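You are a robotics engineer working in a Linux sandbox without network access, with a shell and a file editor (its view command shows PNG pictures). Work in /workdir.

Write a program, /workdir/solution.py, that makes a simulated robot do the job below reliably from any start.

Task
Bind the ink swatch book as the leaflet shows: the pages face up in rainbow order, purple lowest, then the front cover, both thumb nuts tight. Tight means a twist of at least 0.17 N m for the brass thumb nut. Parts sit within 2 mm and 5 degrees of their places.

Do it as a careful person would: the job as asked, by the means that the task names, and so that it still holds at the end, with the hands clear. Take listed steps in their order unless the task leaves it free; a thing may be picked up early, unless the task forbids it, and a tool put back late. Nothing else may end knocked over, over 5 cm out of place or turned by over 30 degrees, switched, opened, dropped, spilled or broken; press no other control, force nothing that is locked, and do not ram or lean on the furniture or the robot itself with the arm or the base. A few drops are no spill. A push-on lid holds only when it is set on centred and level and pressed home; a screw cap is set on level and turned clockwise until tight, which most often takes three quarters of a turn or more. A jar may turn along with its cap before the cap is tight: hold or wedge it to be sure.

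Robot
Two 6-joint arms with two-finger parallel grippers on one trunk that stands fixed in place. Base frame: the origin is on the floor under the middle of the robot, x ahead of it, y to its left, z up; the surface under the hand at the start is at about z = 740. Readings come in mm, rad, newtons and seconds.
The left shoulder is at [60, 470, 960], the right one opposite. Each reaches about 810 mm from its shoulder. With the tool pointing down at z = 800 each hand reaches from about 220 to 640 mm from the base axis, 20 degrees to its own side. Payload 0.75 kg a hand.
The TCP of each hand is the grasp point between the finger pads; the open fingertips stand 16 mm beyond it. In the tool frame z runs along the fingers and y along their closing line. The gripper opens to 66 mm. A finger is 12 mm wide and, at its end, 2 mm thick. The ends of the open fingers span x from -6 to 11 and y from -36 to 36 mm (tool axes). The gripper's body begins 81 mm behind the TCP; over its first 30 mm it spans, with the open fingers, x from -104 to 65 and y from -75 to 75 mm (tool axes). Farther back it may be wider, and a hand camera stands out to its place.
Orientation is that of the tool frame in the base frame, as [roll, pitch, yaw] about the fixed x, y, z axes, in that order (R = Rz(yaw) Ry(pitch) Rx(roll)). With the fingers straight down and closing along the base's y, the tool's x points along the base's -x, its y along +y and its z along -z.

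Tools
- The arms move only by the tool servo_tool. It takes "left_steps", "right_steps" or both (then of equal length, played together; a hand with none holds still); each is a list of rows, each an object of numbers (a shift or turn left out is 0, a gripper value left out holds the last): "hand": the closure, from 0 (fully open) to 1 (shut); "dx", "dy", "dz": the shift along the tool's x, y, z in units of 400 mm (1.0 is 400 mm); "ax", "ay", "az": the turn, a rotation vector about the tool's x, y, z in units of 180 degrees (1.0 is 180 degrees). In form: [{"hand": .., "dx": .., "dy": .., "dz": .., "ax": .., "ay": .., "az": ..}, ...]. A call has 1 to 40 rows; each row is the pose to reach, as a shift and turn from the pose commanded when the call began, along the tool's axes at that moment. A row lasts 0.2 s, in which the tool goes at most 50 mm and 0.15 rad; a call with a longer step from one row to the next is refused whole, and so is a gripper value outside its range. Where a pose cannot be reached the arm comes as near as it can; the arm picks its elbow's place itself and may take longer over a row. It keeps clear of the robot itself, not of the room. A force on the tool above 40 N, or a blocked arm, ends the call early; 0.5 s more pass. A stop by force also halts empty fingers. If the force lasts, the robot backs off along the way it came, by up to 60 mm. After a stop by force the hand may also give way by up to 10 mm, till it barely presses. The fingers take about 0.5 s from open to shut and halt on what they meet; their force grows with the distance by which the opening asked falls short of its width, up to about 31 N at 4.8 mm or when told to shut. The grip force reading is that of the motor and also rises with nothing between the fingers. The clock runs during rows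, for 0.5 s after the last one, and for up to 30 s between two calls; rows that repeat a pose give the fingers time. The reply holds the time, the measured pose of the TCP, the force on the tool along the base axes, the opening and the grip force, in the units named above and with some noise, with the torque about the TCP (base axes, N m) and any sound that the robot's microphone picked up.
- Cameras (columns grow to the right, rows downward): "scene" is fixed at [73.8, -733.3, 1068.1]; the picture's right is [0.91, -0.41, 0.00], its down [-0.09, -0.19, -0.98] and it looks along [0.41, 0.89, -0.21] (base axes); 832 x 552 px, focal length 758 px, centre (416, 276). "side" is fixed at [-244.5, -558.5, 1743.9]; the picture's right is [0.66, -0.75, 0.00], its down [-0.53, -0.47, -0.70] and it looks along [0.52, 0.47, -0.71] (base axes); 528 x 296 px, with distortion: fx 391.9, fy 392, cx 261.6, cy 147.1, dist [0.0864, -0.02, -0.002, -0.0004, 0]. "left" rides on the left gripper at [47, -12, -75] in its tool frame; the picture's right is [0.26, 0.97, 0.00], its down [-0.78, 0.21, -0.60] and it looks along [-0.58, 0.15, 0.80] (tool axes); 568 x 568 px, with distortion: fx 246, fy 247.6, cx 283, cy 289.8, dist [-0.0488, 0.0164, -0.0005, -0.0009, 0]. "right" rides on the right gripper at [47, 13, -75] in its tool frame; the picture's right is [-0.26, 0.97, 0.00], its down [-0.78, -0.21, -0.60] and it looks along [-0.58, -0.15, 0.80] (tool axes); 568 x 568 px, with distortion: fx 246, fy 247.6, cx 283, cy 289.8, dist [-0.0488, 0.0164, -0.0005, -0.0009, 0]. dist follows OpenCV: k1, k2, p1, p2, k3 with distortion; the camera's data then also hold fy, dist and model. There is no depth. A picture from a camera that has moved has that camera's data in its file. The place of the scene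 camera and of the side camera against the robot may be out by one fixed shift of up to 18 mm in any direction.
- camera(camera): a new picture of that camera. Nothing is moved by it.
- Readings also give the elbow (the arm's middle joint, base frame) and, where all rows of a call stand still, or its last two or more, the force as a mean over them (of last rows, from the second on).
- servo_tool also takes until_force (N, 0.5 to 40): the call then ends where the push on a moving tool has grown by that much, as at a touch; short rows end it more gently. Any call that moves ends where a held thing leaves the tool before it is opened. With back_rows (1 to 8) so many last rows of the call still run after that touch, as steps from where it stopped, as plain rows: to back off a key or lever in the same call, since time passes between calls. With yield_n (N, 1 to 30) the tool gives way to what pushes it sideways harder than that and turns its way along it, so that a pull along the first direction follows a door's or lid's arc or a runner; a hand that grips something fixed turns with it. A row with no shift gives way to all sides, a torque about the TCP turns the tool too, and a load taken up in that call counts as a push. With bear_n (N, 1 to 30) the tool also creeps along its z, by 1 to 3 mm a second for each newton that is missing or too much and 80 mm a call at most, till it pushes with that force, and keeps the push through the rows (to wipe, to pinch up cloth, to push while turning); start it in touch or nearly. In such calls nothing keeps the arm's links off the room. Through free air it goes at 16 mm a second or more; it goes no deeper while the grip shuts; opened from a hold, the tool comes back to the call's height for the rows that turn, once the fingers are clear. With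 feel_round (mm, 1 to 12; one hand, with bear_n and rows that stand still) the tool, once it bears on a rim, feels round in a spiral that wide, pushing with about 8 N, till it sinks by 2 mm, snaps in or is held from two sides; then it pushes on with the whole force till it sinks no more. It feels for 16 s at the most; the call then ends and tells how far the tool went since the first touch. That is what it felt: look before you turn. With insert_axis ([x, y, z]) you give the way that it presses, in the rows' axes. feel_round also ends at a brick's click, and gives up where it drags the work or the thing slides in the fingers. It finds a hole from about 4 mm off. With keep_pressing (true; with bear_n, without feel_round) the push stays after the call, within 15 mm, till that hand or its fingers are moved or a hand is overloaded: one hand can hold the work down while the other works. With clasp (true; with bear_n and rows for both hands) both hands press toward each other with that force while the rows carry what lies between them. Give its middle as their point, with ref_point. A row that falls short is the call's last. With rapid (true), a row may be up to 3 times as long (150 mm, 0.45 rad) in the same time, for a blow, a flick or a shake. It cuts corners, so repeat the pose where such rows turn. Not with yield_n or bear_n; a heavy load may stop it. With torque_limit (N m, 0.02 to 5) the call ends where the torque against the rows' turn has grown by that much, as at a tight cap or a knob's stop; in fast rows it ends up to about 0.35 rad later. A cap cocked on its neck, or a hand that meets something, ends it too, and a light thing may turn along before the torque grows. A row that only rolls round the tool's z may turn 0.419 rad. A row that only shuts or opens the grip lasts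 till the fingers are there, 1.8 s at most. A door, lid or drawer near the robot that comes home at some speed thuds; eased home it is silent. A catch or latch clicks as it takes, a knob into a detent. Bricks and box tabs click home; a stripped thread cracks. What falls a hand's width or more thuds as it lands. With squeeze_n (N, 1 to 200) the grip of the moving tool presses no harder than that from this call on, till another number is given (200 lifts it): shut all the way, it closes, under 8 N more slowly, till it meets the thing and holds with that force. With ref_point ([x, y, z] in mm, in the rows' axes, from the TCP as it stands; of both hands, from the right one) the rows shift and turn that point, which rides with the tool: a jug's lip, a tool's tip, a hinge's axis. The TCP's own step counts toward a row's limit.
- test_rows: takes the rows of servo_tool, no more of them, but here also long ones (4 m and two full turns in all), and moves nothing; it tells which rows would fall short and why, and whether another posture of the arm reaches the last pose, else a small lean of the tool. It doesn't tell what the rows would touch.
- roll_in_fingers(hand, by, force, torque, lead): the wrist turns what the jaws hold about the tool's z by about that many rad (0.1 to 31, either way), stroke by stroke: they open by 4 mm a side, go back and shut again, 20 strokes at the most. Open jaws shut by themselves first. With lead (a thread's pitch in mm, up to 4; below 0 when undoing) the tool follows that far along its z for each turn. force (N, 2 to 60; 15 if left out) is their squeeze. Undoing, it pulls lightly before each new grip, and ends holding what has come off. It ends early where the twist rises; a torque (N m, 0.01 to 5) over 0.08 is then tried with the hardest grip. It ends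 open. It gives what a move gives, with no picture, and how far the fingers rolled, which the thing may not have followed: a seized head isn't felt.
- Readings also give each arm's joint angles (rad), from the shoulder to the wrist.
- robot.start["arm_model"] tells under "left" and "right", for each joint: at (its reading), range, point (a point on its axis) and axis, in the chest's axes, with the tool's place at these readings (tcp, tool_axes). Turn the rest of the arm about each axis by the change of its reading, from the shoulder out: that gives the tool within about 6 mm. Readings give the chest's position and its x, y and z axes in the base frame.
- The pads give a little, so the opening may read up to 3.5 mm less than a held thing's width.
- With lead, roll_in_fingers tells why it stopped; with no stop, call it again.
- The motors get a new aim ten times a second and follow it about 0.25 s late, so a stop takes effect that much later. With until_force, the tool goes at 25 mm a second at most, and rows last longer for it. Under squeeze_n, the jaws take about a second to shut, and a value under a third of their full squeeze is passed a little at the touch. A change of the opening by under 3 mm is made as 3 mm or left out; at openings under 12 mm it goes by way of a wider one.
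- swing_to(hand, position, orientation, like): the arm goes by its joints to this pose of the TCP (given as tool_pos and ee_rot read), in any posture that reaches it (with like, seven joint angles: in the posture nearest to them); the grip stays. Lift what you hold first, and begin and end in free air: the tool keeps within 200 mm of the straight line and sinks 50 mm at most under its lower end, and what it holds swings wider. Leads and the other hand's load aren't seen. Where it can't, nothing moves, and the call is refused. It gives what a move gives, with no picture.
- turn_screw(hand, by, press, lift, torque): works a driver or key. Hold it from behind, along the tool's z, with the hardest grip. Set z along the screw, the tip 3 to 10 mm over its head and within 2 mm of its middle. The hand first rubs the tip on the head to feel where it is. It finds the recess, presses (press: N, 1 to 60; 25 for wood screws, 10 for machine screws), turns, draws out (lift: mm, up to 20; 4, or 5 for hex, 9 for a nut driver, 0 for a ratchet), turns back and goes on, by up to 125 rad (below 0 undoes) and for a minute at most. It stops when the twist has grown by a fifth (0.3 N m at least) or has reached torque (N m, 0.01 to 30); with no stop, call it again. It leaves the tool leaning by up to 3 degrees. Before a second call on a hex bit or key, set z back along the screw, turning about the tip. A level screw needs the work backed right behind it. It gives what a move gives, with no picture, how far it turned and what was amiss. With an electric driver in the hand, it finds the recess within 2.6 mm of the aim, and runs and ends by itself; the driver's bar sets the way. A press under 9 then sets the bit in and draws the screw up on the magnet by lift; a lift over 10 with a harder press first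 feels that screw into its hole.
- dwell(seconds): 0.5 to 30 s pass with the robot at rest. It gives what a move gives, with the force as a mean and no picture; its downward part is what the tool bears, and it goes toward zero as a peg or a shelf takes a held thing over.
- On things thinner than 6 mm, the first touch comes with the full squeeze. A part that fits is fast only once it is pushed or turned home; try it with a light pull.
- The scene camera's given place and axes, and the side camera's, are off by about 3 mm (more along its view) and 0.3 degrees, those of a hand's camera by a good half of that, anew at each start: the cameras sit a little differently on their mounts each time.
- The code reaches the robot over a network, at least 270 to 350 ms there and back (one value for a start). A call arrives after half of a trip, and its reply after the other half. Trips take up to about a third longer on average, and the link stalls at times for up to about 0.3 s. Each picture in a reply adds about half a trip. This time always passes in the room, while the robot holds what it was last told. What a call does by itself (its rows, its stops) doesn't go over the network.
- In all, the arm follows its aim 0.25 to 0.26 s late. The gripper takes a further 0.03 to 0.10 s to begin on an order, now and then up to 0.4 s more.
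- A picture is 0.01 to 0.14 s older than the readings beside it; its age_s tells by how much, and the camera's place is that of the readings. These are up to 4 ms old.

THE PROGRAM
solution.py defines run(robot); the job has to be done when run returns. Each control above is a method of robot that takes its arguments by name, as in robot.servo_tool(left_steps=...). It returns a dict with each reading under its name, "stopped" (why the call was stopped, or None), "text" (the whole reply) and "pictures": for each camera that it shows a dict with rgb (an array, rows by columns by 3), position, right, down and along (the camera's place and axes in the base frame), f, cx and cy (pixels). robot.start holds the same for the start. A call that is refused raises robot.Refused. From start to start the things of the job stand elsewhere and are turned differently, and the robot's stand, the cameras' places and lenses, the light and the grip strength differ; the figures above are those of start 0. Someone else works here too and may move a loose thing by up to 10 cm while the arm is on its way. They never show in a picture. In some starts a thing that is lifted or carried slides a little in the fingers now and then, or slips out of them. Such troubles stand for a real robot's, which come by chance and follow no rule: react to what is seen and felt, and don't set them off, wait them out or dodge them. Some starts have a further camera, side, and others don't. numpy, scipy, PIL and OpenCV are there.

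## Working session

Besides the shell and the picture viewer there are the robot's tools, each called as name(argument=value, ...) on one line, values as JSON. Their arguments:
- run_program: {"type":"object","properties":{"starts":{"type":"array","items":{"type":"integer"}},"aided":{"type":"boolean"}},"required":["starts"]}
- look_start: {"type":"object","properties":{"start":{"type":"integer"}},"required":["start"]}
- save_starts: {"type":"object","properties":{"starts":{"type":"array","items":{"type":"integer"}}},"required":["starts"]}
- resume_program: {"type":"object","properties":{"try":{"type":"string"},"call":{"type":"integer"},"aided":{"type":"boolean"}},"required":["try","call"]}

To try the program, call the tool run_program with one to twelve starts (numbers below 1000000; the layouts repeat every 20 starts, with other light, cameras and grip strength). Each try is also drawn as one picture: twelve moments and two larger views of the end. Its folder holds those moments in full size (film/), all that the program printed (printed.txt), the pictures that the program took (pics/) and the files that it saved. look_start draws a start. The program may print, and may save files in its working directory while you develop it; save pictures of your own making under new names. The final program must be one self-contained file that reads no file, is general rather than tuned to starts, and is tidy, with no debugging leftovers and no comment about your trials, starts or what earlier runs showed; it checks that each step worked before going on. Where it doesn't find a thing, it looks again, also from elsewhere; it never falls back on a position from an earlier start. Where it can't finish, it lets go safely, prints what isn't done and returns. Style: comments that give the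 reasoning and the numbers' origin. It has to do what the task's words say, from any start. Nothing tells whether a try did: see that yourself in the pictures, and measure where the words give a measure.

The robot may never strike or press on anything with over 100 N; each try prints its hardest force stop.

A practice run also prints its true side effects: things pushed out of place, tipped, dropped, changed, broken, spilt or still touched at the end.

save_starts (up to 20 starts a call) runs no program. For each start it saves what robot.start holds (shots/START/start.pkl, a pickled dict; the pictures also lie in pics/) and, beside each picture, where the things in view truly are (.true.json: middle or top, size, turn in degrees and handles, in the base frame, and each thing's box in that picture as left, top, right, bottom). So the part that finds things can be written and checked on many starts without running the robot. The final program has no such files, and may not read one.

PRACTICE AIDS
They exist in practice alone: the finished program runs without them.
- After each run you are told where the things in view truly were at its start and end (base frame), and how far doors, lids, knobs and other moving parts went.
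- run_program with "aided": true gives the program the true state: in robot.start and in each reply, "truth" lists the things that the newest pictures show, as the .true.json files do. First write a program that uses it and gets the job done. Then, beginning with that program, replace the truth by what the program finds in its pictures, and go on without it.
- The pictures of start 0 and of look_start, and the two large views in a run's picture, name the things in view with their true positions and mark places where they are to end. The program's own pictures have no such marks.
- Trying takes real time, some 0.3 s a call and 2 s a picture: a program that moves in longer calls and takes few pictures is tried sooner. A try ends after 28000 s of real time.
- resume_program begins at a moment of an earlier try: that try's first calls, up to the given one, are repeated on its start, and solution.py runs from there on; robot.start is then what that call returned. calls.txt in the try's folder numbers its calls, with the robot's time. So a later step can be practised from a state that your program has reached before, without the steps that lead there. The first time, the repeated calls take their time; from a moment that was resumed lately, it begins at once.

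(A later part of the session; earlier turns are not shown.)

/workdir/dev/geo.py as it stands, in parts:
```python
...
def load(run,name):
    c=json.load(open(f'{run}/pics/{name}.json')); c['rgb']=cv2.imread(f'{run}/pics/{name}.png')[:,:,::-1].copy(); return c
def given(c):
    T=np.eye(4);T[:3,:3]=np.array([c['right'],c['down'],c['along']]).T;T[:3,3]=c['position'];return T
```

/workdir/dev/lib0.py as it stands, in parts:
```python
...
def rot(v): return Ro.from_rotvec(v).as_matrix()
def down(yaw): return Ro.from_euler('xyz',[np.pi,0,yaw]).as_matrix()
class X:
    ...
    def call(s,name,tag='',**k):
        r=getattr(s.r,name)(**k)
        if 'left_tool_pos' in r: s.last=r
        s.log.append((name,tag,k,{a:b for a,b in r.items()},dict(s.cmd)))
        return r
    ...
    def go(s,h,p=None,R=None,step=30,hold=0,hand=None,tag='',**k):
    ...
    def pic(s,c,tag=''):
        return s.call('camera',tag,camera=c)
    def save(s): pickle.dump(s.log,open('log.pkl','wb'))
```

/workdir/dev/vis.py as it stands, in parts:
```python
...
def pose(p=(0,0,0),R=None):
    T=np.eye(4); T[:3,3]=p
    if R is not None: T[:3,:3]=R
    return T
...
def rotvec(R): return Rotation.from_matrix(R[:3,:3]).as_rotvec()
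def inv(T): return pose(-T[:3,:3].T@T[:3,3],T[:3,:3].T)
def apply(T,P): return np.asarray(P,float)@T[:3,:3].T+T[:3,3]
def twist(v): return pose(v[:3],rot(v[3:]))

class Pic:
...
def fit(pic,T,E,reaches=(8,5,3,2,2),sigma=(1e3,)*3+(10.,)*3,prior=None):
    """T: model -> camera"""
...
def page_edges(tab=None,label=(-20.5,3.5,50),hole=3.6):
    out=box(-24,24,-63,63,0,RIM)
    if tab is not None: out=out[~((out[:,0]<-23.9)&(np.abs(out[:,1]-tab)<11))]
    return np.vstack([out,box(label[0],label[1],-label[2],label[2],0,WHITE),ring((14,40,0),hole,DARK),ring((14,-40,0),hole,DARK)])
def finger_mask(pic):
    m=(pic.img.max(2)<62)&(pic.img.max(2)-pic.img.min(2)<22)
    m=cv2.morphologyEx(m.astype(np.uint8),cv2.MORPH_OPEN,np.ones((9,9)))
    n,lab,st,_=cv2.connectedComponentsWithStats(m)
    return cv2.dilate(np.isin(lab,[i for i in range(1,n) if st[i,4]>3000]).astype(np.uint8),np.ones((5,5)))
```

```bash
cd /workdir; cat > dev/truthfit.py <<'E'
import sys; sys.path.insert(0,'/workdir/dev')
from geo import *
from vis import *
TABS=dict(purple=-52.5,blue=-31.5,green=-10.5,yellow=10.5,orange=31.5,red=52.5,cover=None)
LAY=dict(purple=(0,-190),blue=(88,190),green=(-88,-190),yellow=(-88,190),orange=(88,-190),red=(0,190),cover=(92,0))
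BOOK={0:(420,35),1:(420,135),2:(420,135),3:(420,185),4:(470,185),5:(420,135),6:(370,35),7:(520,85),8:(420,135),9:(370,35),10:(420,135),11:(420,235),12:(420,135),13:(420,135),14:(420,135),15:(420,135),16:(420,185),17:(370,35),18:(520,135),19:(470,35)}
def board_edges(names=LAY):
    out=[]
    for n in names:
        E=page_edges(TABS[n],label=(-20.2,4.0,50)); E[:,:2]+=LAY[n]; out.append(E)
    return np.vstack(out)
def locate(c,start,names=LAY,search=True):
    p=Pic(c); p.free=1-finger_mask(p).astype(np.float32)
    B=pose((*BOOK[start%20],763)); E=board_edges(names); best=None
    T0=inv(p.given)@B
    rng=np.random.default_rng(0)
    for k in range(25 if search else 1):
        T=twist(np.r_[0,0,0,rng.normal(size=3)*0.05*(k>0)])@T0
        T,i=fit(p,T,E[::3],(14,10,6,3))
        if best is None or i['inl'].sum()>best[1]['inl'].sum(): best=T,i
        if i['inl'].sum()>0.75*i['seen'].sum(): break
    T,i=fit(p,best[0],E,(4,3,2,2))
    return p,B@inv(T),i
E
cat > tmp/c.py <<'E'
import sys; sys.path.insert(0,'dev')
from truthfit import *
for st in range(20):
    s=pickle.load(open(f'shots/{st}/start.pkl','rb')); o=[]
    for h in ('left','right'):
        p,C,i=locate(s['pictures'][h],st)
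        tool=pose(s[h+'_tool_pos'],Ro.from_euler('xyz',s[h+'_ee_rot']).as_matrix())
        D=inv(tool)@C@inv(p.given)@tool
        o.append('%3d/%3d t %-22s r %-22s'%(i['inl'].sum(),i['seen'].sum(),np.round(D[:3,3],1),np.round(np.degrees(rotvec(D)),1)))
    print('%2d'%st,*o)
import glob,os
log=pickle.load(open('runs/002_start0/log.pkl','rb'))
for name,tag,k,r,cmd in log:
    if name=='camera' and k['camera']=='left':
        h='left';p,C,i=locate(r['pictures'][h],0); s=r
        tool=pose(s[h+'_tool_pos'],Ro.from_euler('xyz',s[h+'_ee_rot']).as_matrix())
        D=inv(tool)@C@inv(p.given)@tool
        print(tag,i['inl'].sum(),i['seen'].sum(),np.round(D[:3,3],2),np.round(np.degrees(rotvec(D)),2),s[h+'_tool_pos'],(inv(tool)@p.given)[:3,3])
E
time python3 tmp/c.py
```

```text
 0 1133/1193 t [-2.4 -1.2 -0.2]       r [-0.8 -0.7 -1.8]       682/710 t [0.2 1.1 2. ]          r [-1.6 -0.2  0.7]      
 1 1140/1197 t [-2.1 -5.1 -0.5]       r [-2.5 -4.7  0.1]       710/734 t [5.1 3.8 0. ]          r [-3.4 -0.2 -3.2]      
 2 509/980 t [  0.2 -10.9  -3.7]    r [-4.8 -4.4  3.3]       699/728 t [ 1.8  7.4 -3.2]       r [ 0.  -2.8 -0.8]      
 3 774/823 t [ 5.2  0.7 -2.5]       r [4.2 3.7 0.2]          461/673 t [-2.7  8.2  1.8]       r [ 0.6  0.9 -1.3]      
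 4 957/990 t [-1.  -0.9  0.5]       r [-0.4  0.2  2. ]       413/444 t [-1.   2.5 -3.1]       r [-1.4  1.1  4.9]      
 5 1047/1088 t [ 0.3  1.5 -1.6]       r [0.2 0.9 0. ]          620/656 t [ 0.9 -2.9  0.1]       r [-1.4  2.4 -2.8]      
 6 1019/1110 t [ 2.4 -2.2 -6.6]       r [-0.9 -2.4  1.2]       428/455 t [ 1.7  3.5 -1.4]       r [ 2.1 -1.4 -2.9]      
 7 787/876 t [-1.2  2.4 -0.3]       r [-1.5  0.8 -0.3]       572/589 t [ 2.4 -4.7 -2.7]       r [-0.4  2.1  3.6]      
 8 1019/1096 t [-1.7  2.  -2.1]       r [-1.3 -0.9 -1.4]       472/696 t [-0.4 12.7 -4.1]       r [1.3 1.2 1.3]         
 9 1114/1159 t [-3.4 -2.7  1.6]       r [-2.  -3.8 -4.7]       863/929 t [1.6 0.  2.6]          r [-1.  -0.2 -0.4]      
10 1119/1164 t [-1.7  2.7 -0.4]       r [-3.3 -2.7  1.7]       639/662 t [-2.8 -3.2  0.7]       r [ 0.8  1.1 -3.3]      
11 1041/1085 t [0.6 0.7 2.2]          r [ 1.6  0.9 -1.7]       608/620 t [ 3.   2.1 -1.4]       r [-2.2  0.5 -0.1]      
12 1019/1100 t [ 3.5 -5.6  0.6]       r [ 1.6  0.6 -4.4]       590/732 t [-4.5 -2.2  2.7]       r [1.3 0.6 2. ]         
13 889/932 t [ 1.5 -0.7  1.1]       r [ 1.4  1.1 -2.5]       572/639 t [-5.2  1.5  3.3]       r [ 1.5 -3.1 -3. ]      
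14 1011/1045 t [-3.3  4.5 -1.7]       r [-3.4  0.   1.1]       713/730 t [ 2.   1.4 -3.5]       r [-2.2  0.  -1.5]      
15 972/1059 t [ 3.5 -4.7 -2.1]       r [ 1.9 -0.6  1.6]       544/587 t [ 5.2 -0.1 -0.4]       r [-2.9  2.6  3.1]      
16 979/1021 t [ 1.3  0.3 -0.8]       r [-0.4  0.7 -0.6]       569/585 t [ 2.4  2.7 -3.1]       r [-1.1  0.5  1.3]      
17 997/1029 t [ 0.1  7.4 -4.1]       r [ 1.3  3.  -0.7]       986/1137 t [ 3.   2.5 -2.9]       r [-0.7  0.2  1.5]      
18 877/920 t [-3.1 -2.4  3.2]       r [-0.1 -2.   2.7]       392/449 t [-5.7 -0.5 -2.7]       r [ 1.9 -0.2  0.6]      
19 763/863 t [ 7.4 -0.4  3. ]       r [1.5 3.  0.4]          572/592 t [ 2.1 -0.5  1.4]       r [-0.8  0.1 -1. ]      Traceback (most recent call last):
  File "/workdir/tmp/c.py", line 16, in <module>
    tool=pose(s[h+'_tool_pos'],Ro.from_euler('xyz',s[h+'_ee_rot']).as_matrix())
              ~^^^^^^^^^^^^^^^
KeyError: 'left_tool_pos'

real	0m11.765s
user	0m11.595s
sys	0m0.172s
```

```bash
cd /workdir; cat > tmp/c.py <<'E'
import sys; sys.path.insert(0,'dev')
from truthfit import *
log=pickle.load(open('runs/002_start0/log.pkl','rb'))
for name,tag,k,r,cmd in log:
    if 'left_tool_pos' in r: s=r
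    if name=='camera' and k['camera']=='left':
        if tag=='book920': print(r.keys(),r['text'])
        h='left';p,C,i=locate(r['pictures'][h],0)
        tool=pose(s[h+'_tool_pos'],Ro.from_euler('xyz',s[h+'_ee_rot']).as_matrix())
        M=pose([47,-12,-75],(inv(tool)@p.given)[:3,:3]); tool2=p.given@inv(M)
        D=inv(tool2)@C@inv(M)
        print(tag,i['inl'].sum(),i['seen'].sum(),np.round(D[:3,3],2),np.round(np.degrees(rotvec(D)),2),s[h+'_tool_pos'],(inv(tool)@p.given)[:3,3],r['pictures'][h]['age_s'])
E
time python3 tmp/c.py
```

```text
dict_keys(['stopped', 'text', 'taken', 'pictures']) taken
book920 733 811 [-1.92 -0.98  0.22] [-0.67  0.59 -1.62] [418.1, 60.0, 924.2] [ 47.83 -11.33 -75.91] 0.029
book870 656 683 [-2.67 -1.27  0.39] [-0.68  0.59 -1.58] [421.9, 32.8, 874.2] [ 48.12 -11.89 -75.29] 0.017
book835 635 666 [-3.1  -1.35  0.1 ] [-0.74  0.64 -1.52] [419.8, 35.1, 833.4] [ 48.35 -11.71 -75.48] 0.032
book820 637 660 [-3.18 -1.6   0.  ] [-0.73  0.66 -1.48] [420.5, 35.0, 824.2] [ 48.19 -12.11 -73.32] 0.048
y860 1196 1305 [-2.38 -0.96  0.46] [-0.45  0.62 -1.07] [327.2, 223.1, 855.9] [ 48.91 -12.27 -75.87] 0.032
y800 1052 1127 [-2.54 -1.69  0.57] [-0.36  0.5  -0.93] [328.7, 224.5, 799.6] [ 47.98 -11.67 -75.46] 0.047
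shut 338 364 [-2.49 -1.66  0.55] [-0.35  0.35 -0.83] [328.1, 225.2, 797.7] [ 48.25 -11.91 -75.73] 0.032
half 955 1057 [-2.74 -1.68  0.53] [-0.36  0.47 -0.94] [328.1, 225.6, 797.5] [ 48.21 -11.74 -75.66] 0.015
open 1027 1111 [-2.74 -1.82  0.6 ] [-0.36  0.5  -0.93] [327.4, 225.3, 797.1] [ 48.2  -11.56 -75.86] 0.042
nut 657 680 [-3.22 -1.7   0.27] [-0.69  0.42 -1.19] [334.7, 72.2, 809.4] [ 47.99 -11.92 -74.77] 0.042
real	0m1.472s
user	0m1.619s
sys	0m0.060s
```

```bash
cd /workdir; cat > tmp/c.py <<'E'
import sys; sys.path.insert(0,'dev')
from truthfit import *
out=[]
for h in ('left','right'):
    im=np.full((568*3//2,568*3//2,3),255,np.uint8)
    for st in range(20):
        s=pickle.load(open(f'shots/{st}/start.pkl','rb'))
        m=finger_mask(Pic(s['pictures'][h]))
        cs,_=cv2.findContours(m,cv2.RETR_LIST,cv2.CHAIN_APPROX_NONE)
        col=cv2.cvtColor(np.uint8([[[st*9,255,200]]]),cv2.COLOR_HSV2BGR)[0,0].tolist()
        cv2.drawContours(im,[(c*1.5).astype(np.int32) for c in cs],-1,col,1)
    out.append(im)
cv2.imwrite('tmp/a.png',np.hstack(out))
E
time python3 tmp/c.py
```

```text
real	0m2.140s
user	0m2.242s
sys	0m0.125s
```

View /workdir/tmp/a.png

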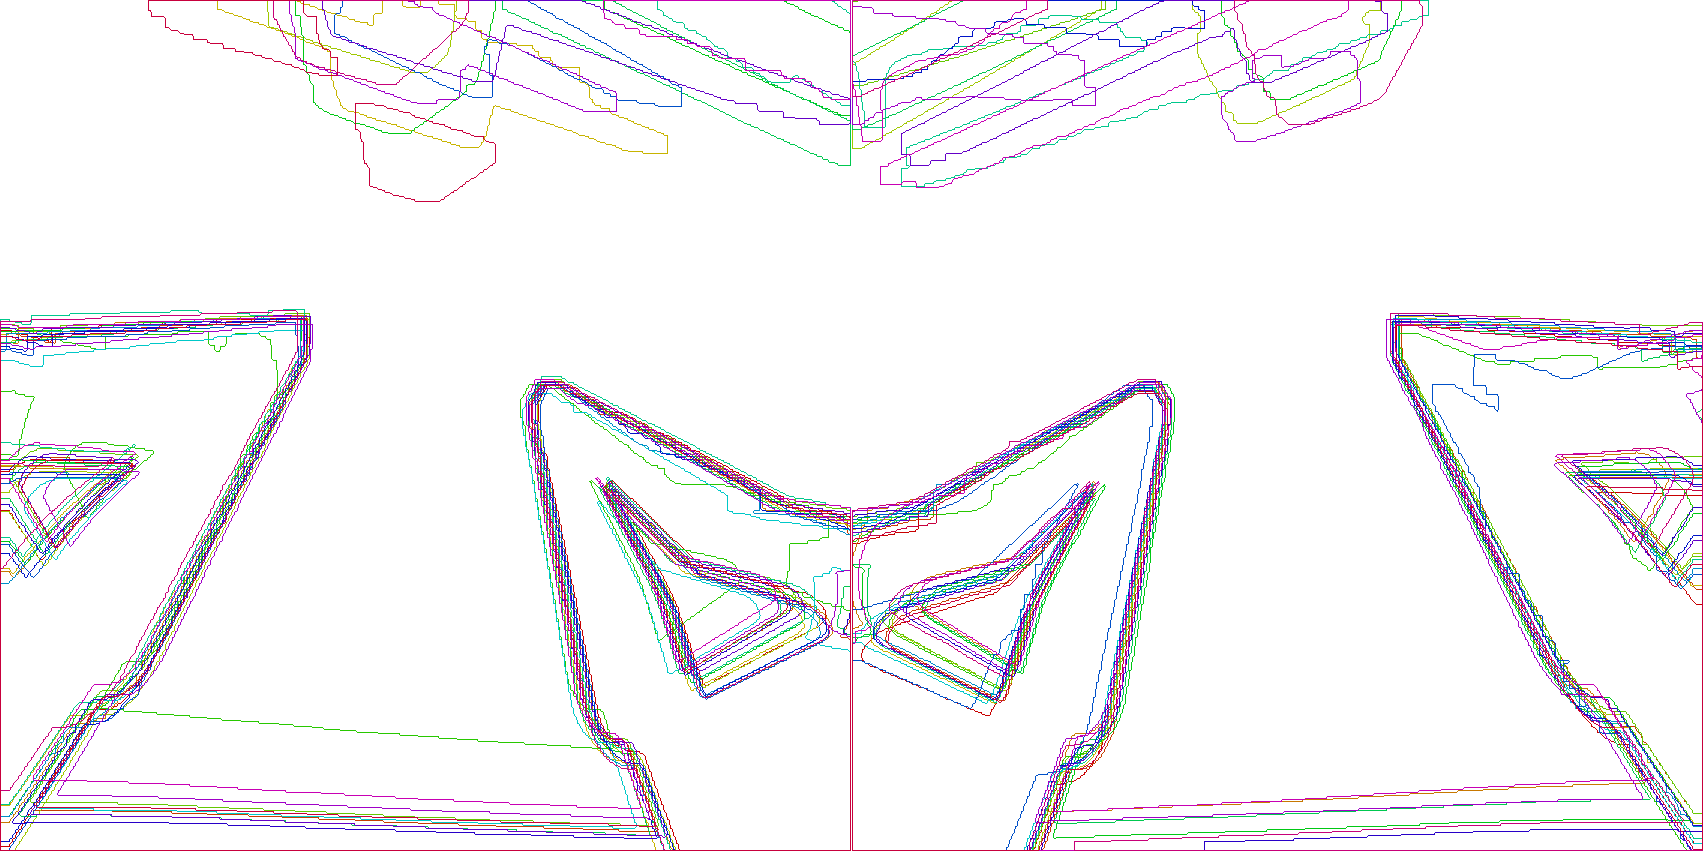

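```bash
cd /workdir; cat > dev/kin.py <<'E'
class Kin:
    def __init__(s,start,h):
        m=start['arm_model'][h]; j=[0,1,3,4,5,6]
        s.q0=np.array(m['at'])[j]; s.range=np.array(m['range'])[j]
        chest=pose(start['chest position'],np.array(start['chest axes']).T)
        s.pt=apply(chest,np.array(m['point'])[j]); s.ax=np.array(m['axis'])[j]@chest[:3,:3].T
        s.ax/=np.linalg.norm(s.ax,axis=1,keepdims=True)
        s.T0=chest@pose(m['tcp'],Rotation.from_matrix(np.array(m['tool_axes']).T).as_matrix())
    def fk(s,q,jac=False):
        T=np.eye(4); ax=[];pt=[]
        for a,p,d in zip(s.ax,s.pt,q-s.q0):
            ax.append(T[:3,:3]@a); pt.append(apply(T,p)); R=rot(a*d); T=T@pose(p-R@p,R)
        T=T@s.T0
        if jac: return T,np.r_[np.cross(ax,T[:3,3]-np.array(pt)).T,np.array(ax).T]
        return T
    def ik(s,T,q):
        q=np.array(q,float); w=np.array([1,1,1,200,200,200.])
        for _ in range(60):
            F,J=s.fk(q,True); e=np.r_[T[:3,3]-F[:3,3],rotvec(T[:3,:3]@F[:3,:3].T)]*w; J=J*w[:,None]
            if np.abs(e).max()<1e-3: break
            d=np.linalg.solve(J.T@J+np.eye(6),J.T@e); q+=d*min(1,0.3/np.abs(d).max())
        return q
E
cat > tmp/c.py <<'E'
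import sys; sys.path.insert(0,'dev')
from truthfit import *
exec(open('dev/kin.py').read())
s0=pickle.load(open('shots/0/start.pkl','rb')); K=Kin(s0,'left')
log=pickle.load(open('runs/002_start0/log.pkl','rb'))
for name,tag,k,r,cmd in log:
    if name=='servo_tool':
        q=np.array(r['left_joint angles'])[[0,1,3,4,5,6]]; F=K.fk(q)
        qc=K.ik(pose(*cmd['left']),q); qm=K.ik(pose(r['left_tool_pos'],Ro.from_euler('xyz',r['left_ee_rot']).as_matrix()),q)
        print('%-7s'%tag,np.round(q*1000).astype(int),np.round((qc-q)*1000).astype(int),np.round(F[:3,3]-r['left_tool_pos'],1))
E
time python3 tmp/c.py; python3 -c "import matplotlib; print(matplotlib.__version__)"
```

```text
over    [ 853  731  906    0 1503 -712] [-3  9 -3  0 -4 -9] [-0.1 -0.3 -0.2]
d       [ 876  846  831    0 1466 -691] [  3  15 -12   0  -4  -1] [-0.2 -0.5  0.7]
        [ 880  866  824   -2 1440 -691] [ 4 16 -5  0  0 -1] [-0.1 -0.1 -0.6]
d       [ 880  874  878    0 1375 -691] [-1 16  4  0 -5 -1] [ 0.1 -0.6  0.7]
        [ 880  902  890    0 1353 -693] [-1 13  3 -1 -6  1] [-0.3 -0.3  0.3]
d       [ 880  904  892   -2 1340 -693] [-1  2  9  2 -5  1] [-0.5 -0.6  0.1]
        [ 880  904  918   -2 1309 -693] [ 0 14  1  2  0  1] [-0.  -0.7  0.2]
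ax0 1   [ 880  909  918    2 1309 -693] [-1 12 -4 -2  3  0] [-0.4 -0.7  0.3]
ax0 1   [ 880  913  913    2 1314 -693] [-3 11 -5 -2  1 -1] [-0.4 -0.7 -0.1]
ax0 1   [ 878  916  904    2 1319 -693] [-2 11 -3 -2 -1 -3] [ 0.4 -0.1 -0. ]
ax0 1   [ 876  920  897    2 1323 -695] [-1 10 -2 -2 -2 -2] [ 0.3  0.3 -0.1]
ax0 1   [ 876  925  888    2 1326 -695] [-3  8  1 -2 -2 -3] [ 0.2 -0.3  0.1]
ax0 1   [ 874  927  885    2 1328 -698] [-2 10 -2 -2 -1 -2] [-0.  -0.3  0.1]
ax0 1   [ 874  930  878    2 1332 -698] [-3 10 -1 -2 -2 -3] [-0.4 -0.4  0.4]
ax0 1   [ 871  934  873    2 1333 -700] [-2  9 -3 -2  0 -3] [-0.1 -0.1 -0.2]
ax0 -1  [ 871  934  871    2 1333 -700] [ 0  6  6 -2 -3 -1] [ 0.2 -0.5  0.4]
ax0 -1  [ 871  935  873    2 1333 -700] [ 1  2 10 -2 -6  0] [-0.3  0.  -0.6]
ax0 -1  [ 871  935  873    2 1333 -700] [ 2 -2 16 -2 -9  2] [-0.2  0.  -0.4]
ax0 -1  [ 873  935  876    2 1332 -700] [  2  -5  19  -2 -11   3] [ 0.3 -0.6  0.6]
ax0 -1  [ 873  935  883    2 1328 -700] [  3  -8  18  -2 -10   4] [ 0.2 -0.2  0. ]
ax0 -1  [ 876  935  892    2 1325 -698] [  1 -11  16  -2 -10   4] [-0.1 -0.4  0.1]
ax0 -1  [ 878  935  895    2 1323 -696] [  1 -14  19  -2 -11   3] [-0.1 -0.3  0.2]
ax0 -1  [ 880  935  901    2 1321 -695] [  0 -17  18  -2 -12   3] [-0.5 -0.4  0.2]
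ax0 -1  [ 880  935  901    2 1321 -695] [  1 -20  24  -2 -15   5] [-0.3 -0.5  0.4]
ax0 -1  [ 881  935  913    2 1314 -693] [  2 -23  18  -2 -10   4] [ 0.1  0.1 -0.1]
ax0 -1  [ 881  935  915    2 1312 -691] [  3 -26  22  -2 -11   3] [ 0.3  0.1 -0.4]
ax0 -1  [ 883  934  925    2 1307 -691] [  3 -28  18  -1  -9   5] [-0.2 -0.6  0.2]
ax1 1   [ 883  934  925    2 1307 -691] [  1 -32  25  -2 -12   4] [-0.1 -0.6  0.1]
ax1 1   [ 883  934  942    2 1300 -691] [  0 -35  15  -2  -9   3] [-0.3 -0.4 -0. ]
ax1 1   [ 883  932  944    2 1299 -691] [ -1 -37  19  -2 -11   1] [-0.2 -0.7  0.6]
ax1 1   [ 883  927  955    2 1293 -691] [ -2 -35  15  -2  -8   0] [-0.2 -0.4 -0. ]
ax1 1   [ 881  925  960    2 1292 -691] [ -1 -37  17  -2 -11  -1] [ 0.3  0.3 -0.6]
ax1 1   [ 881  923  965    2 1288 -691] [ -2 -38  18  -2 -10  -2] [ 0.2 -0.2 -0.2]
ax1 1   [ 880  918  972    2 1285 -691] [ -2 -36  18  -2 -10  -3] [ 0.  -0.4  0.6]
ax1 1   [ 880  915  981    2 1281 -693] [ -4 -37  15  -2  -9  -2] [-0.4 -0.2 -0.5]
ax1 -1  [ 880  915  981    2 1281 -693] [ -2 -33   9  -2  -6  -1] [-0.4 -0.2 -0.7]
ax1 -1  [ 880  913  981    2 1281 -693] [ -1 -28   2  -2  -3   0] [-0.3 -0.6  0.1]
ax1 -1  [ 880  913  976    2 1283 -693] [  0 -25   1  -2  -2   1] [-0.4 -0.3 -0.2]
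ax1 -1  [ 880  913  967    2 1288 -693] [  1 -21   3  -2  -3   2] [-0.6 -0.3 -0.6]
ax1 -1  [ 881  913  960    2 1293 -693] [  1 -18   3  -2  -5   3] [-0.1  0.1 -0.6]
ax1 -1  [ 881  911  955    2 1293 -691] [  2 -12   2  -2  -2   3] [ 0.5 -0.3  0.5]
ax1 -1  [ 881  911  948    2 1299 -691] [ 3 -9  2 -2 -4  4] [0.5 0.4 0.2]
ax1 -1  [ 883  911  941    2 1302 -689] [ 3 -5  2 -1 -4  3] [ 0.1 -0.1  0.2]
ax1 -1  [ 885  911  930    2 1306 -688] [ 2 -1  6 -1 -5  3] [-0.2 -0.3  0.3]
ax1 -1  [ 885  911  929    2 1307 -688] [ 3  2  0 -1 -2  4] [0.2 0.1 0.2]
ax1 -1  [ 887  911  915    2 1314 -686] [ 2  6  6 -1 -6  3] [ 0.2 -0.3  0.7]
ax1 -1  [ 887  913  915    2 1314 -686] [ 3  8 -1 -1 -2  4] [ 0.   0.1 -0.7]
ax2 1   [ 887  915  906    2 1319 -686] [ 3  4  7 -1 -5  4] [ 0.1 -0.1 -0.1]
ax2 1   [ 887  915  906    2 1321 -686] [ 3  3  6 -1 -5  4] [ 0.   0.3 -0.2]
ax2 1   [ 888  915  904    2 1323 -684] [ 2  2  7 -1 -4  2] [-0.1 -0.3  0.3]
ax2 1   [ 888  916  904    2 1325 -684] [ 2  0  6 -1 -4  2] [-0.1 -0.1 -0.3]
ax2 1   [ 888  916  899    2 1330 -684] [ 2 -2 10 -1 -7  2] [-0.   0.  -0.4]
ax2 1   [ 888  916  897    2 1330 -684] [ 2 -3 11 -1 -5  2] [ 0.3 -0.3  0.2]
ax2 1   [ 888  916  897    2 1330 -684] [ 2 -4 10 -1 -2  2] [ 0.4 -0.4  0.2]
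ax2 1   [ 888  916  897    2 1333 -684] [ 2 -5  9 -1 -3  2] [ 0.4 -0.5  0.2]
ax2 -1  [ 888  916  897    2 1333 -684] [ 2 -4 10 -1 -5  2] [ 0.4 -0.4  0.1]
ax2 -1  [ 888  916  897    2 1333 -684] [ 2 -3 11 -1 -8  2] [ 0.4 -0.3  0.1]
ax2 -1  [ 888  916  899    2 1332 -684] [ 2 -2 10 -1 -9  2] [0.3 0.  0.4]
ax2 -1  [ 888  916  902    2 1326 -684] [ 2  0  8 -1 -5  2] [ 0.3 -0.1  0.4]
ax2 -1  [ 888  916  902    2 1326 -684] [ 2  1  9 -1 -7  2] [ 0.4 -0.2  0.6]
ax2 -1  [ 888  916  902    2 1326 -684] [  2   2  10  -1 -10   2] [ 0.5 -0.1  0.8]
ax2 -1  [ 888  916  902    2 1326 -684] [  2   3  11  -1 -12   2] [ 0.6 -0.1  0.9]
ax2 -1  [ 888  918  902    2 1325 -684] [  2   3  12  -1 -13   2] [ 0.5  0.2 -0.3]
ax2 -1  [ 888  918  902    2 1321 -684] [  2   4  13  -1 -11   2] [ 0.6  0.2 -0.3]
ax2 -1  [ 888  918  902    2 1318 -684] [  2   5  14  -1 -11   2] [0.6 0.2 0. ]
ax2 -1  [ 888  918  904    2 1314 -684] [ 2  7 13 -1 -9  2] [ 0.4  0.5 -0. ]
ax2 -1  [ 890  918  904    2 1312 -684] [ 0  8 14 -1 -9  2] [-0.1 -0.5  0.3]
        [ 880  899  806    3 1470 -691] [ -1 -40   9  -3  -2  -1] [-0.1 -0.6  0.2]
        [ 744  236 1988    5  932 -833] [ -4 -18   9  -6  -5   2] [-0.3 -0.1 -0.2]
        [ 740  312 2030    7  782 -836] [ 0 18  9 -8 -9  5] [ 0.2 -0.4  0.1]
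        [ 740  356 2042    0  740 -833] [ 1 19  7 -8 -3  8] [ 0.3 -0.3  0.2]
        [ 740  361 2044   -2  738 -833] [ 1 14  5 -6 -1  8] [ 0.1 -0.  -0.1]
        [ 740  361 2044   -3  738 -829] [ 1 14  5 -5 -1  4] [ 0.2 -0.3  0.1]
        [ 740  363 2044    3  738 -834] [  1  12   5 -11  -1   9] [ 0.1 -0.4 -0.2]
        [ 965  543 1482    3 1108 -611] [  3  19 -16  -3   6   7] [-0.1  0.  -0.5]
        [ 965  632 1494    2 1002 -609] [ 3 14  9 -2 -9  5] [ 0.   0.3 -0.4]
        [ 967  518 1408    3 1239 -607] [  1 -22  -8  -3   8   3] [ 0.3 -0.5  0.6]
real	0m0.420s
user	0m0.559s
sys	0m0.049s
Traceback (most recent call last):
  File "<string>", line 1, in <module>
    import matplotlib; print(matplotlib.__version__)
    ^^^^^^^^^^^^^^^^^
ModuleNotFoundError: No module named 'matplotlib'
```

```bash
cd /workdir; df -h . | tail -1; cat > dev/e2.py <<'E'
def run(robot):
    x=X(robot); x.show=lambda *a:None; h='left'; K=Kin(robot.start,h)
    def q(): return np.array(x.last[h+'_joint angles'])[[0,1,3,4,5,6]]
    def snap(tag,t=0.5):
        x.call('dwell',tag,seconds=t); x.pic(h,tag)
    try:
        x.go('right',[330,-300,1020])
        A=down(np.pi/2); bx,by=420,135
        for p,yaw,lean in (((0,0,950),90,0),((-88,190,830),90,0),((0,190,820),90,0),((88,190,820),90,0),((0,0,830),90,0),((92,0,830),90,10),((0,-160,840),90,25),((-88,-160,840),90,15),((0,0,830),90,20),((-88,0,830),90,0),((-88,0,830),150,0),((-88,0,830),210,0),((-60,0,840),260,0),((0,0,840),260,0),((0,0,840),180,0),((0,0,840),120,0),((0,0,840),30,0),((0,0,825),90,0)):
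            x.go(h,np.add(p,(bx,by,0)),rot([-np.radians(lean),0,0])@down(np.radians(yaw))); snap('survey',1.0)
        for t in (.5,1,2,4,8): snap('creep',t)
        for j,st,n in ((0,2,6),(3,2,8),(4,2,8),(5,2,6),(2,4,8),(1,6,10)):
            for d in [1]*n+[-1]*(2*n)+[1]*n:
                qc=K.ik(pose(*x.cmd[h]),q()); qc[j]+=d*st*1e-3; T=K.fk(qc)
                x.go(h,T[:3,3],T[:3,:3],tag=f'j{j}'); snap(f'j{j}')
    finally: x.save()
E
cat dev/vis.py dev/kin.py dev/lib0.py dev/e2.py > solution.py
```

```text
/dev/vda        252G  1.5G   80G   2% /
```

run_program(starts=[1])

```text
start 1: the program ran to its end; ended at 638 s after 617 calls; force stops 0; side effects: none; picture: runs/003_start1/film.png
truly, at the start (base frame, mm): purple swatch page middle [416.0, -55.0, 761.0], turned -90.0 degrees; blue swatch page middle [504.0, 325.0, 761.0], turned -90.0 degrees; green swatch page middle [328.0, -55.0, 761.0], turned -90.0 degrees; yellow swatch page middle [328.0, 325.0, 761.0], turned -90.0 degrees; orange swatch page middle [504.0, -55.0, 761.0], turned -90.0 degrees; red swatch page middle [416.0, 325.0, 761.0], turned -90.0 degrees; front cover middle [512.0, 135.0, 761.0], turned -90.0 degrees; brass thumb nut middle [332.0, 175.0, 757.0], turned -90.0 degrees; brass thumb nut middle [332.0, 95.0, 757.0], turned -90.0 degrees; back cover with posts middle [420.0, 135.0, 780.0], turned -90.0 degrees; leaf-stamped t-shirt middle [448.0, -306.0, 770.0], its own corners (two of the hem, then the upper outer ends) [[467.0, -258.0, 742.0], [462.0, -323.0, 741.0], [465.0, -390.0, 741.0], [409.0, -244.0, 741.0]], the middle of its top edge [437.0, -359.0, 767.0], 21% lying open; swatch book board middle [420.0, 135.0, 753.0], turned -90.0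 degrees; leaflet middle [676.0, 138.0, 873.0], turned -92.0 degrees
truly, at the end (base frame, mm): purple swatch page middle [416.0, -55.0, 761.0], turned -90.0 degrees; blue swatch page middle [504.0, 325.0, 761.0], turned -90.0 degrees; green swatch page middle [328.0, -55.0, 761.0], turned -90.0 degrees; yellow swatch page middle [328.0, 325.0, 761.0], turned -90.0 degrees; orange swatch page middle [504.0, -55.0, 761.0], turned -90.0 degrees; red swatch page middle [416.0, 325.0, 761.0], turned -90.0 degrees; front cover middle [512.0, 135.0, 761.0], turned -90.0 degrees; brass thumb nut middle [332.0, 175.0, 757.0], turned -90.0 degrees; brass thumb nut middle [332.0, 95.0, 757.0], turned -90.0 degrees; back cover with posts middle [420.0, 135.0, 780.0], turned -90.0 degrees; swatch book board middle [420.0, 135.0, 753.0], turned -90.0 degrees; leaflet middle [676.0, 138.0, 873.0], turned -92.0 degrees; leaf-stamped t-shirt middle [448.0, -306.0, 770.0], its own corners (two of the hem, then the upper outer ends) [[467.0, -258.0, 742.0], [462.0, -323.0, 741.0], [465.0, -390.0, 741.0], [409.0, -244.0, 741.0]], the middle of its top edge [437.0, -359.0, 767.0], 21% lying open; folded yellow t-shirt middle [400.0, -615.0, 771.0], turned -89.0 degrees; folded yellow t-shirt middle [410.0, -610.0, 750.0], turned -91.0 degrees
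```

```bash
cd /workdir; cat > tmp/an3.py <<'E'
import sys; sys.path.insert(0,'dev')
from truthfit import *
exec(open('dev/kin.py').read())
run,st=sys.argv[1],int(sys.argv[2])
s0=pickle.load(open(f'shots/{st}/start.pkl','rb')); K=Kin(s0,'left')
log=pickle.load(open(run+'/log.pkl','rb')); out=[]
for name,tag,k,r,cmd in log:
    if 'left_tool_pos' in r: s=r
    if name=='camera' and k['camera']=='left':
        h='left';p,C,i=locate(r['pictures'][h],st)
        q=np.array(s['left_joint angles'])[[0,1,3,4,5,6]]
        out.append(dict(tag=tag,C=C,given=p.given,q=q,tool=pose(s[h+'_tool_pos'],Ro.from_euler('xyz',s[h+'_ee_rot']).as_matrix()),inl=i['inl'].sum(),seen=i['seen'].sum(),cmd=pose(*cmd['left']),t=s['time_s']))
pickle.dump(out,open('tmp/loc.pkl','wb'))
E
python3 tmp/an3.py runs/003_start1 1; cat > tmp/c.py <<'E'
import sys; sys.path.insert(0,'dev')
from truthfit import *
from scipy.optimize import least_squares
exec(open('dev/kin.py').read())
s0=pickle.load(open(f'shots/1/start.pkl','rb')); K=Kin(s0,'left')
o=pickle.load(open('tmp/loc.pkl','rb'))
Rm=Ro.from_matrix([ (inv(a['tool'])@a['given'])[:3,:3] for a in o]).mean().as_matrix()
M=pose(np.median([(inv(a['tool'])@a['given'])[:3,3] for a in o],0),Rm); print(M.round(4))
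S=[a for a in o if a['tag']=='survey' and a['inl']>0.8*a['seen']]
for a in o:
    a['qg']=K.ik(a['given']@inv(M),a['q'])
def res(x,S=S):
    r=[]
    for a in S:
        T=K.fk(a['qg']+x[:6])@pose(x[6:9])@M; C=a['C']
        r.append(np.r_[(C@inv(M))[:3,3]-(T@inv(M))[:3,3],np.degrees(rotvec(C[:3,:3]@T[:3,:3].T))*3])
    return np.array(r)
x=least_squares(lambda x:res(x).ravel(),np.zeros(9)).x
print(np.degrees(x[:6]),x[6:])
for a,r,r0 in zip(S,res(x),res(0*x)): print(a['inl'],a['seen'],a['tool'][:3,3],'raw',r0/[1,1,1,3,3,3],'fit',r/[1,1,1,3,3,3])
E
python3 tmp/c.py
```

```text
[[  0.26  -0.78  -0.58  47.75]
 [  0.97   0.2    0.15 -11.38]
 [ -0.    -0.6    0.8  -75.94]
 [  0.     0.     0.     1.  ]]
[ 2.35  0.15  0.21 -5.25 -1.48  1.72] [ 0.64  0.08 -1.19]
642 672 [511.5 133.7 832.6] raw [-2.49 -4.48 -1.75  3.48 -3.68 -2.15] fit [-0.76  1.23  1.02  0.03 -0.15  0.  ]
512 543 [420.8 -23.1 841.5] raw [-6.11 -5.5  -5.12  2.42 -4.17 -2.03] fit [ 1.32  0.05 -0.41 -0.05 -0.26 -0.02]
456 484 [333.1 -22.  820.8] raw [-4.55 -6.04 -3.37  1.41 -4.48 -2.62] fit [ 1.16 -1.11 -1.22 -0.07 -0.09  0.02]
667 705 [417.8 135.8 816.8] raw [-5.66 -3.84 -4.13  2.92 -3.35 -3.26] fit [-0.65 -0.47  0.21 -0.07 -0.28  0.13]
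453 465 [331.2 137.1 820.8] raw [-0.71 -6.24 -0.61  1.82 -3.96 -3.75] fit [-0.16 -0.82 -0.26  0.15  0.07  0.05]
677 683 [360.3 134.4 842.9] raw [-0.25 -6.47 -0.19  2.1  -4.03 -3.37] fit [-0.26 -0.51  0.09  0.1   0.09  0.04]
664 695 [419.9 133.6 844.1] raw [-0.37 -6.1   0.28  2.56 -3.98 -2.95] fit [-0.35  0.46  0.66  0.02  0.14 -0.01]
441 456 [420.8 133.6 843.6] raw [-0.75 -6.11 -0.26  2.62 -3.99 -2.93] fit [-0.28 -0.25  0.13  0.08  0.12  0.  ]
438 495 [420.3 133.3 842.7] raw [-0.35 -5.54 -0.49  2.65 -4.07 -2.91] fit [-1.15  0.17 -0.19  0.12  0.03  0.06]
```

```bash
cd /workdir; cat >> dev/truthfit.py <<'E'
def locate2(c,start,C0,names=LAY):
    p=Pic(c); p.free=1-finger_mask(p).astype(np.float32)
    B=pose((*BOOK[start%20],763)); E=board_edges(names)
    T,i=fit(p,inv(C0)@B,E,(8,6,4,3,2,2))
    return p,B@inv(T),i
E
cat >> tmp/c.py <<'E'
log=pickle.load(open('runs/003_start1/log.pkl','rb'))
pics=[r['pictures']['left'] for n,t,k,r,c in log if n=='camera']
for a,c in zip(o,pics):
    p,a['C'],i=locate2(c,1,K.fk(a['qg']+x[:6])@pose(x[6:9])@M); a['inl']=i['inl'].sum(); a['seen']=i['seen'].sum()
S=[a for a in o if a['tag']=='survey']
x=least_squares(lambda x:res(x,S).ravel(),np.zeros(9)).x
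print(np.degrees(x[:6]),x[6:])
for a,r,r0 in zip(S,res(x,S),res(0*x,S)): print(a['inl'],a['seen'],a['tool'][:3,3],'raw',r0/[1,1,1,3,3,3],'fit',r/[1,1,1,3,3,3])
for a in o: a['qt']=K.ik(a['C']@inv(pose(x[6:9])@M),a['q']+x[:6])-x[:6]; a['qc']=K.ik(a['cmd'],a['q'])
pickle.dump((o,x,M),open('tmp/loc2.pkl','wb'))
E
python3 tmp/c.py | tail -19; cat > tmp/d.py <<'E'
import sys; sys.path.insert(0,'dev')
from truthfit import *
o,x,M=pickle.load(open('tmp/loc2.pkl','rb'))
np.set_printoptions(precision=1)
S=[a for a in o if a['tag']=='creep']; a0=S[0]
for a in S: print(a['t'],(a['C']@inv(M))[:3,3],(a['qt']-a0['qt'])*1e3,(a['q']-a0['q'])*1e3)
for j in (0,3,4,5,2,1):
    S=[a for a in o if a['tag']==f'j{j}']; a0=S[0]
    print('joint',j)
    for k in ('qc','qg','qt'): print(k,' '.join('%5.1f'%((a[k][j]-a0['qg' if k=='qc' else k][j])*1e3) for a in S))
E
python3 tmp/d.py
```

```text
[ 2.35  0.25  0.39 -5.22 -1.74  1.77] [ 0.09 -0.6  -2.93]
672 745 [419.8 134.3 953.3] raw [ 0.16 -5.77  0.08  3.02 -4.35 -1.46] fit [-0.85 -0.65  0.46  0.17  0.07 -0.  ]
1161 1217 [331.2 323.3 825. ] raw [ 0.15 -3.03  0.61  2.54 -2.69 -4.36] fit [-1.6  -0.94  0.11  0.09  0.01  0.13]
1255 1350 [419.8 322.6 822.1] raw [-0.37 -3.56  0.72  3.13 -2.65 -3.97] fit [-1.52  0.3   0.59  0.06 -0.09  0.12]
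1103 1213 [508.2 322.  821.6] raw [-0.87 -3.58  0.76  3.8  -2.61 -3.33] fit [-2.08  1.62  1.12  0.04 -0.09  0.04]
695 713 [421.3 134.8 833.2] raw [-1.07 -5.8  -0.48  2.59 -4.   -2.93] fit [-0.01 -0.01 -0.09  0.1   0.02  0.1 ]
642 672 [511.5 133.7 832.6] raw [-2.5  -4.48 -1.75  3.48 -3.68 -2.15] fit [ 0.26  1.44  1.1   0.04 -0.18 -0.07]
512 543 [420.8 -23.1 841.5] raw [-6.11 -5.5  -5.12  2.42 -4.17 -2.02] fit [ 2.19 -0.34 -0.32 -0.06 -0.3  -0.14]
456 484 [333.1 -22.  820.8] raw [-4.55 -6.04 -3.37  1.41 -4.48 -2.62] fit [ 2.16 -1.24 -1.22 -0.08 -0.13 -0.06]
666 705 [417.8 135.8 816.8] raw [-5.66 -3.83 -4.13  2.92 -3.35 -3.27] fit [ 0.39 -0.9  -0.03 -0.1  -0.3  -0.  ]
585 599 [333.3 136.8 819.3] raw [-0.85 -6.36 -1.13  1.75 -3.99 -3.64] fit [ 0.26 -1.51 -1.04  0.11 -0.01  0.14]
537 555 [331.2 137.3 820. ] raw [-0.85 -6.15 -0.62  1.74 -3.89 -3.74] fit [-0.02 -0.8  -0.47  0.09  0.11  0.02]
454 465 [331.2 137.1 820.8] raw [-0.71 -6.23 -0.61  1.81 -3.96 -3.75] fit [-0.45 -0.7  -0.51  0.16  0.03  0.  ]
676 683 [360.3 134.4 842.9] raw [-0.25 -6.47 -0.19  2.1  -4.03 -3.37] fit [-0.57 -1.07 -0.13  0.11  0.05 -0.  ]
663 695 [419.9 133.6 844.1] raw [-0.36 -6.11  0.28  2.56 -3.97 -2.95] fit [-0.69 -0.    0.56  0.04  0.1  -0.05]
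441 456 [420.8 133.6 843.6] raw [-0.75 -6.11 -0.26  2.62 -3.99 -2.93] fit [-0.36  0.38  0.09  0.1   0.09 -0.03]
521 542 [420.5 133.5 842.9] raw [-0.91 -5.9  -0.32  2.58 -4.04 -2.87] fit [-0.06  0.19  0.03  0.07  0.04  0.04]
438 495 [420.3 133.3 842.7] raw [-0.36 -5.53 -0.49  2.65 -4.07 -2.91] fit [ 0.09 -0.28 -0.17  0.14 -0.    0.02]
705 725 [421.6 132.3 831. ] raw [-1.1  -6.07 -0.39  2.57 -3.99 -2.95] fit [ 0.11 -0.22 -0.01  0.1   0.02  0.1 ]
87.1 [420.3 126.7 829.9] [0. 0. 0. 0. 0. 0.] [0. 0. 0. 0. 0. 0.]
89.4 [420.2 127.5 829. ] [ 0.4  0.7  2.2 -3.7 -1.   9.7] [ 0.  0.  3. -3. -2.  9.]
92.7 [420.  127.6 828.3] [ 0.5  1.6  2.9 -3.8 -1.6  9.5] [ 0.  2.  3. -3. -2.  9.]
98.0 [419.7 127.7 827.5] [ 0.6  2.9  3.6 -3.8 -2.3  9.4] [ 0.  2.  5. -3. -2. 11.]
107.4 [419.5 127.9 826.4] [ 0.7  4.7  4.6 -3.9 -3.7  9.1] [ 0.  3.  5. -3. -4. 11.]
joint 0
qc   0.9   2.9   4.9   6.9   8.9  10.9   8.9   6.9   4.9   2.9   0.9  -1.1  -3.1  -5.1  -7.1  -9.1 -11.1 -13.1 -11.1  -9.1  -7.1  -5.1  -3.1  -1.1
qg   0.0   2.5   3.7   5.2   6.6   8.8   9.1   9.0   8.7   6.0   5.7   2.8   0.9  -1.3  -3.4  -6.2  -6.6  -9.8 -10.1  -9.8  -8.8  -7.2  -3.1  -1.7
qt   0.0   1.5   3.1   4.8   6.5   9.0   9.3   9.5   8.9   6.0   5.7   2.7   0.4  -1.7  -3.7  -6.0  -6.9 -10.4 -10.1  -9.9  -8.9  -7.5  -3.4  -2.0
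joint 3
qc   2.5   4.5   6.5   8.5  10.5  12.5  14.5  16.5  14.5  12.5  10.5   8.5   6.5   4.5   2.5   0.5  -1.5  -3.5  -5.5  -7.5  -9.5 -11.5 -13.5 -15.5 -13.5 -11.5  -9.5  -7.5  -5.5  -3.5  -1.5   0.5
qg   0.0   6.5   6.7   6.8   7.0   7.1  18.5  18.6  18.8  12.1  11.9  11.8  11.6  11.6   3.8   3.7   3.5   3.4  -4.2  -4.3  -4.5  -4.6 -11.3 -11.4 -11.6 -11.7  -8.9  -8.8  -8.5  -8.4   2.8   3.0
qt   0.0   7.4   7.2   7.4   7.6   7.9  19.3  19.4  19.6  12.6  12.6  12.5  12.3  12.2   4.6   4.4   4.6   4.1  -3.6  -3.9  -3.9  -4.1 -10.2 -10.2 -10.8 -10.8  -8.0  -8.1  -7.7  -7.7   3.2   3.2
joint 4
qc   0.9   2.9   4.9   6.9   8.9  10.9  12.9  14.9  12.9  10.9   8.9   6.9   4.9   2.9   0.9  -1.1  -3.1  -5.1  -7.1  -9.1 -11.1 -13.1 -15.1 -17.1 -15.1 -13.1 -11.1  -9.1  -7.1  -5.1  -3.1  -1.1
qg   0.0   0.2   1.7   2.1   2.0   2.3  15.6  16.2  16.6  16.6  16.3  16.3  16.2   7.9   7.4   6.9   7.2   7.2   1.8   1.1   0.7   0.9  -7.5  -7.8  -8.3  -8.6  -8.5  -8.4  -3.1  -2.8  -2.9  -3.0
qt   0.0  -0.1   2.0   2.3   2.2   3.6  16.7  16.9  16.9  16.6  16.7  17.2  16.2   9.3   8.4   7.6   7.2   7.7   2.0   2.3   1.4   1.6  -5.5  -5.9  -6.1  -6.0  -6.3  -6.7  -1.4  -0.7  -1.2  -1.0
joint 5
qc   0.4   2.4   4.4   6.4   8.4  10.4   8.4   6.4   4.4   2.4   0.4  -1.6  -3.6  -5.6  -7.6  -9.6 -11.6 -13.6 -11.6  -9.6  -7.6  -5.6  -3.6  -1.6
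qg   0.0   0.2  -0.2  -0.2  -0.2   6.1   6.0   6.1   4.6   4.4  -2.6  -2.7  -2.5  -2.7  -2.8  -4.7 -10.8 -10.8 -10.8 -11.0 -11.0  -6.0  -6.0  -6.0
qt   0.0   0.1  -0.2   0.2   0.5   5.3   5.7   5.8   3.8   4.9  -2.4  -2.8  -2.3  -2.4  -3.0  -5.1 -10.9 -11.3 -11.4 -10.9 -11.0  -6.3  -6.0  -6.0
joint 2
qc   7.7  11.7  15.7  19.7  23.7  27.7  31.7  35.7  31.7  27.7  23.7  19.7  15.7  11.7   7.7   3.7  -0.3  -4.3  -8.3 -12.3 -16.3 -20.3 -24.3 -28.3 -24.3 -20.3 -16.3 -12.3  -8.3  -4.3  -0.3   3.7
qg   0.0   4.5   5.2  12.9  17.4  21.9  26.4  31.1  30.3  24.1  22.5  14.0   8.8   5.9   4.6  -3.2  -3.4 -10.1 -13.1 -16.0 -17.9 -22.6 -32.7 -33.2 -32.6 -31.2 -23.8 -20.6 -18.0 -12.7  -5.6  -4.9
qt   0.0   3.7   5.5  11.5  17.8  22.2  26.5  30.1  30.1  24.8  21.8  14.1   9.2   6.2   4.8  -2.1  -5.0 -10.6 -14.9 -15.9 -17.3 -23.5 -31.5 -33.3 -32.4 -30.6 -24.6 -21.5 -17.0 -13.6  -7.0  -5.3
joint 1
qc  -1.4   4.6  10.6  16.6  22.6  28.6  34.6  40.6  46.6  52.6  46.6  40.6  34.6  28.6  22.6  16.6  10.6   4.6  -1.4  -7.4 -13.4 -19.4 -25.4 -31.4 -37.4 -43.4 -49.4 -55.4 -61.4 -67.4 -61.4 -55.4 -49.4 -43.4 -37.4 -31.4 -25.4 -19.4 -13.4  -7.4
qg   0.0   1.0   1.8  12.4  12.8  20.5  28.1  30.9  40.7  41.9  42.6  43.1  43.1  42.3  41.4  41.1  39.4  35.7  33.5  25.9  18.6  10.9   9.1   2.7  -4.8 -10.1 -15.8 -22.4 -30.6 -37.1 -39.9 -40.9 -40.8 -40.9 -40.7 -39.3 -37.3 -30.3 -29.5 -20.2
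qt   0.0   0.9   1.5  12.0  13.0  20.7  28.0  31.2  40.7  41.7  42.6  42.9  42.9  42.3  41.6  40.5  39.2  35.1  33.4  26.0  18.3  10.4   8.7   2.0  -4.9 -11.0 -16.5 -22.6 -31.1 -37.9 -40.1 -40.7 -41.3 -41.5 -41.1 -40.0 -38.0 -30.6 -30.1 -20.1
```

```bash
cd /workdir; cat > dev/e3.py <<'E'
def run(robot):
    x=X(robot); x.show=lambda *a:None; h='left'; K=Kin(robot.start,h); rng=np.random.default_rng(0)
    def q(): return np.array(x.last[h+'_joint angles'])[[0,1,3,4,5,6]]
    def path(qs,tag):
        T0=pose(*x.cmd[h]); rows=[]
        for qq in qs:
            T=K.fk(qq); D=inv(T0)@T
            rows.append(dict(zip(('dx','dy','dz','ax','ay','az'),map(float,np.r_[D[:3,3]/400,rotvec(D)/np.pi]))))
        x.cmd[h]=(T[:3,3],T[:3,:3]); x.call('servo_tool',tag,left_steps=rows)
    try:
        x.go('right',[330,-300,1020])
        x.go(h,[420,135,850],down(np.pi/2)); q0=K.ik(pose(*x.cmd[h]),q())
        for name,A in (('w',np.array([0,0,0,1,1,1.])),('we',np.array([.4,0,1,0,0,1.])),('all',np.array([.4,-2,1,1,1,1.]))):
            for amp in (15,30,-30):
                for prof in ((1,0),(1,1,0),(1,1,.6,.3,0),(1,-.6,.3,0)):
                    for k in range(10):
                        t=q0+rng.uniform(-3,3,6)*1e-3*(A!=0)
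                        tag=f'{name} {amp} {prof}'
                        path([t+A*amp*1e-3*f for f in prof],tag)
                        x.call('dwell',tag,seconds=0.5)
    finally: x.save()
E
cat dev/vis.py dev/kin.py dev/lib0.py dev/e3.py > solution.py
```

```text
(no output)
```

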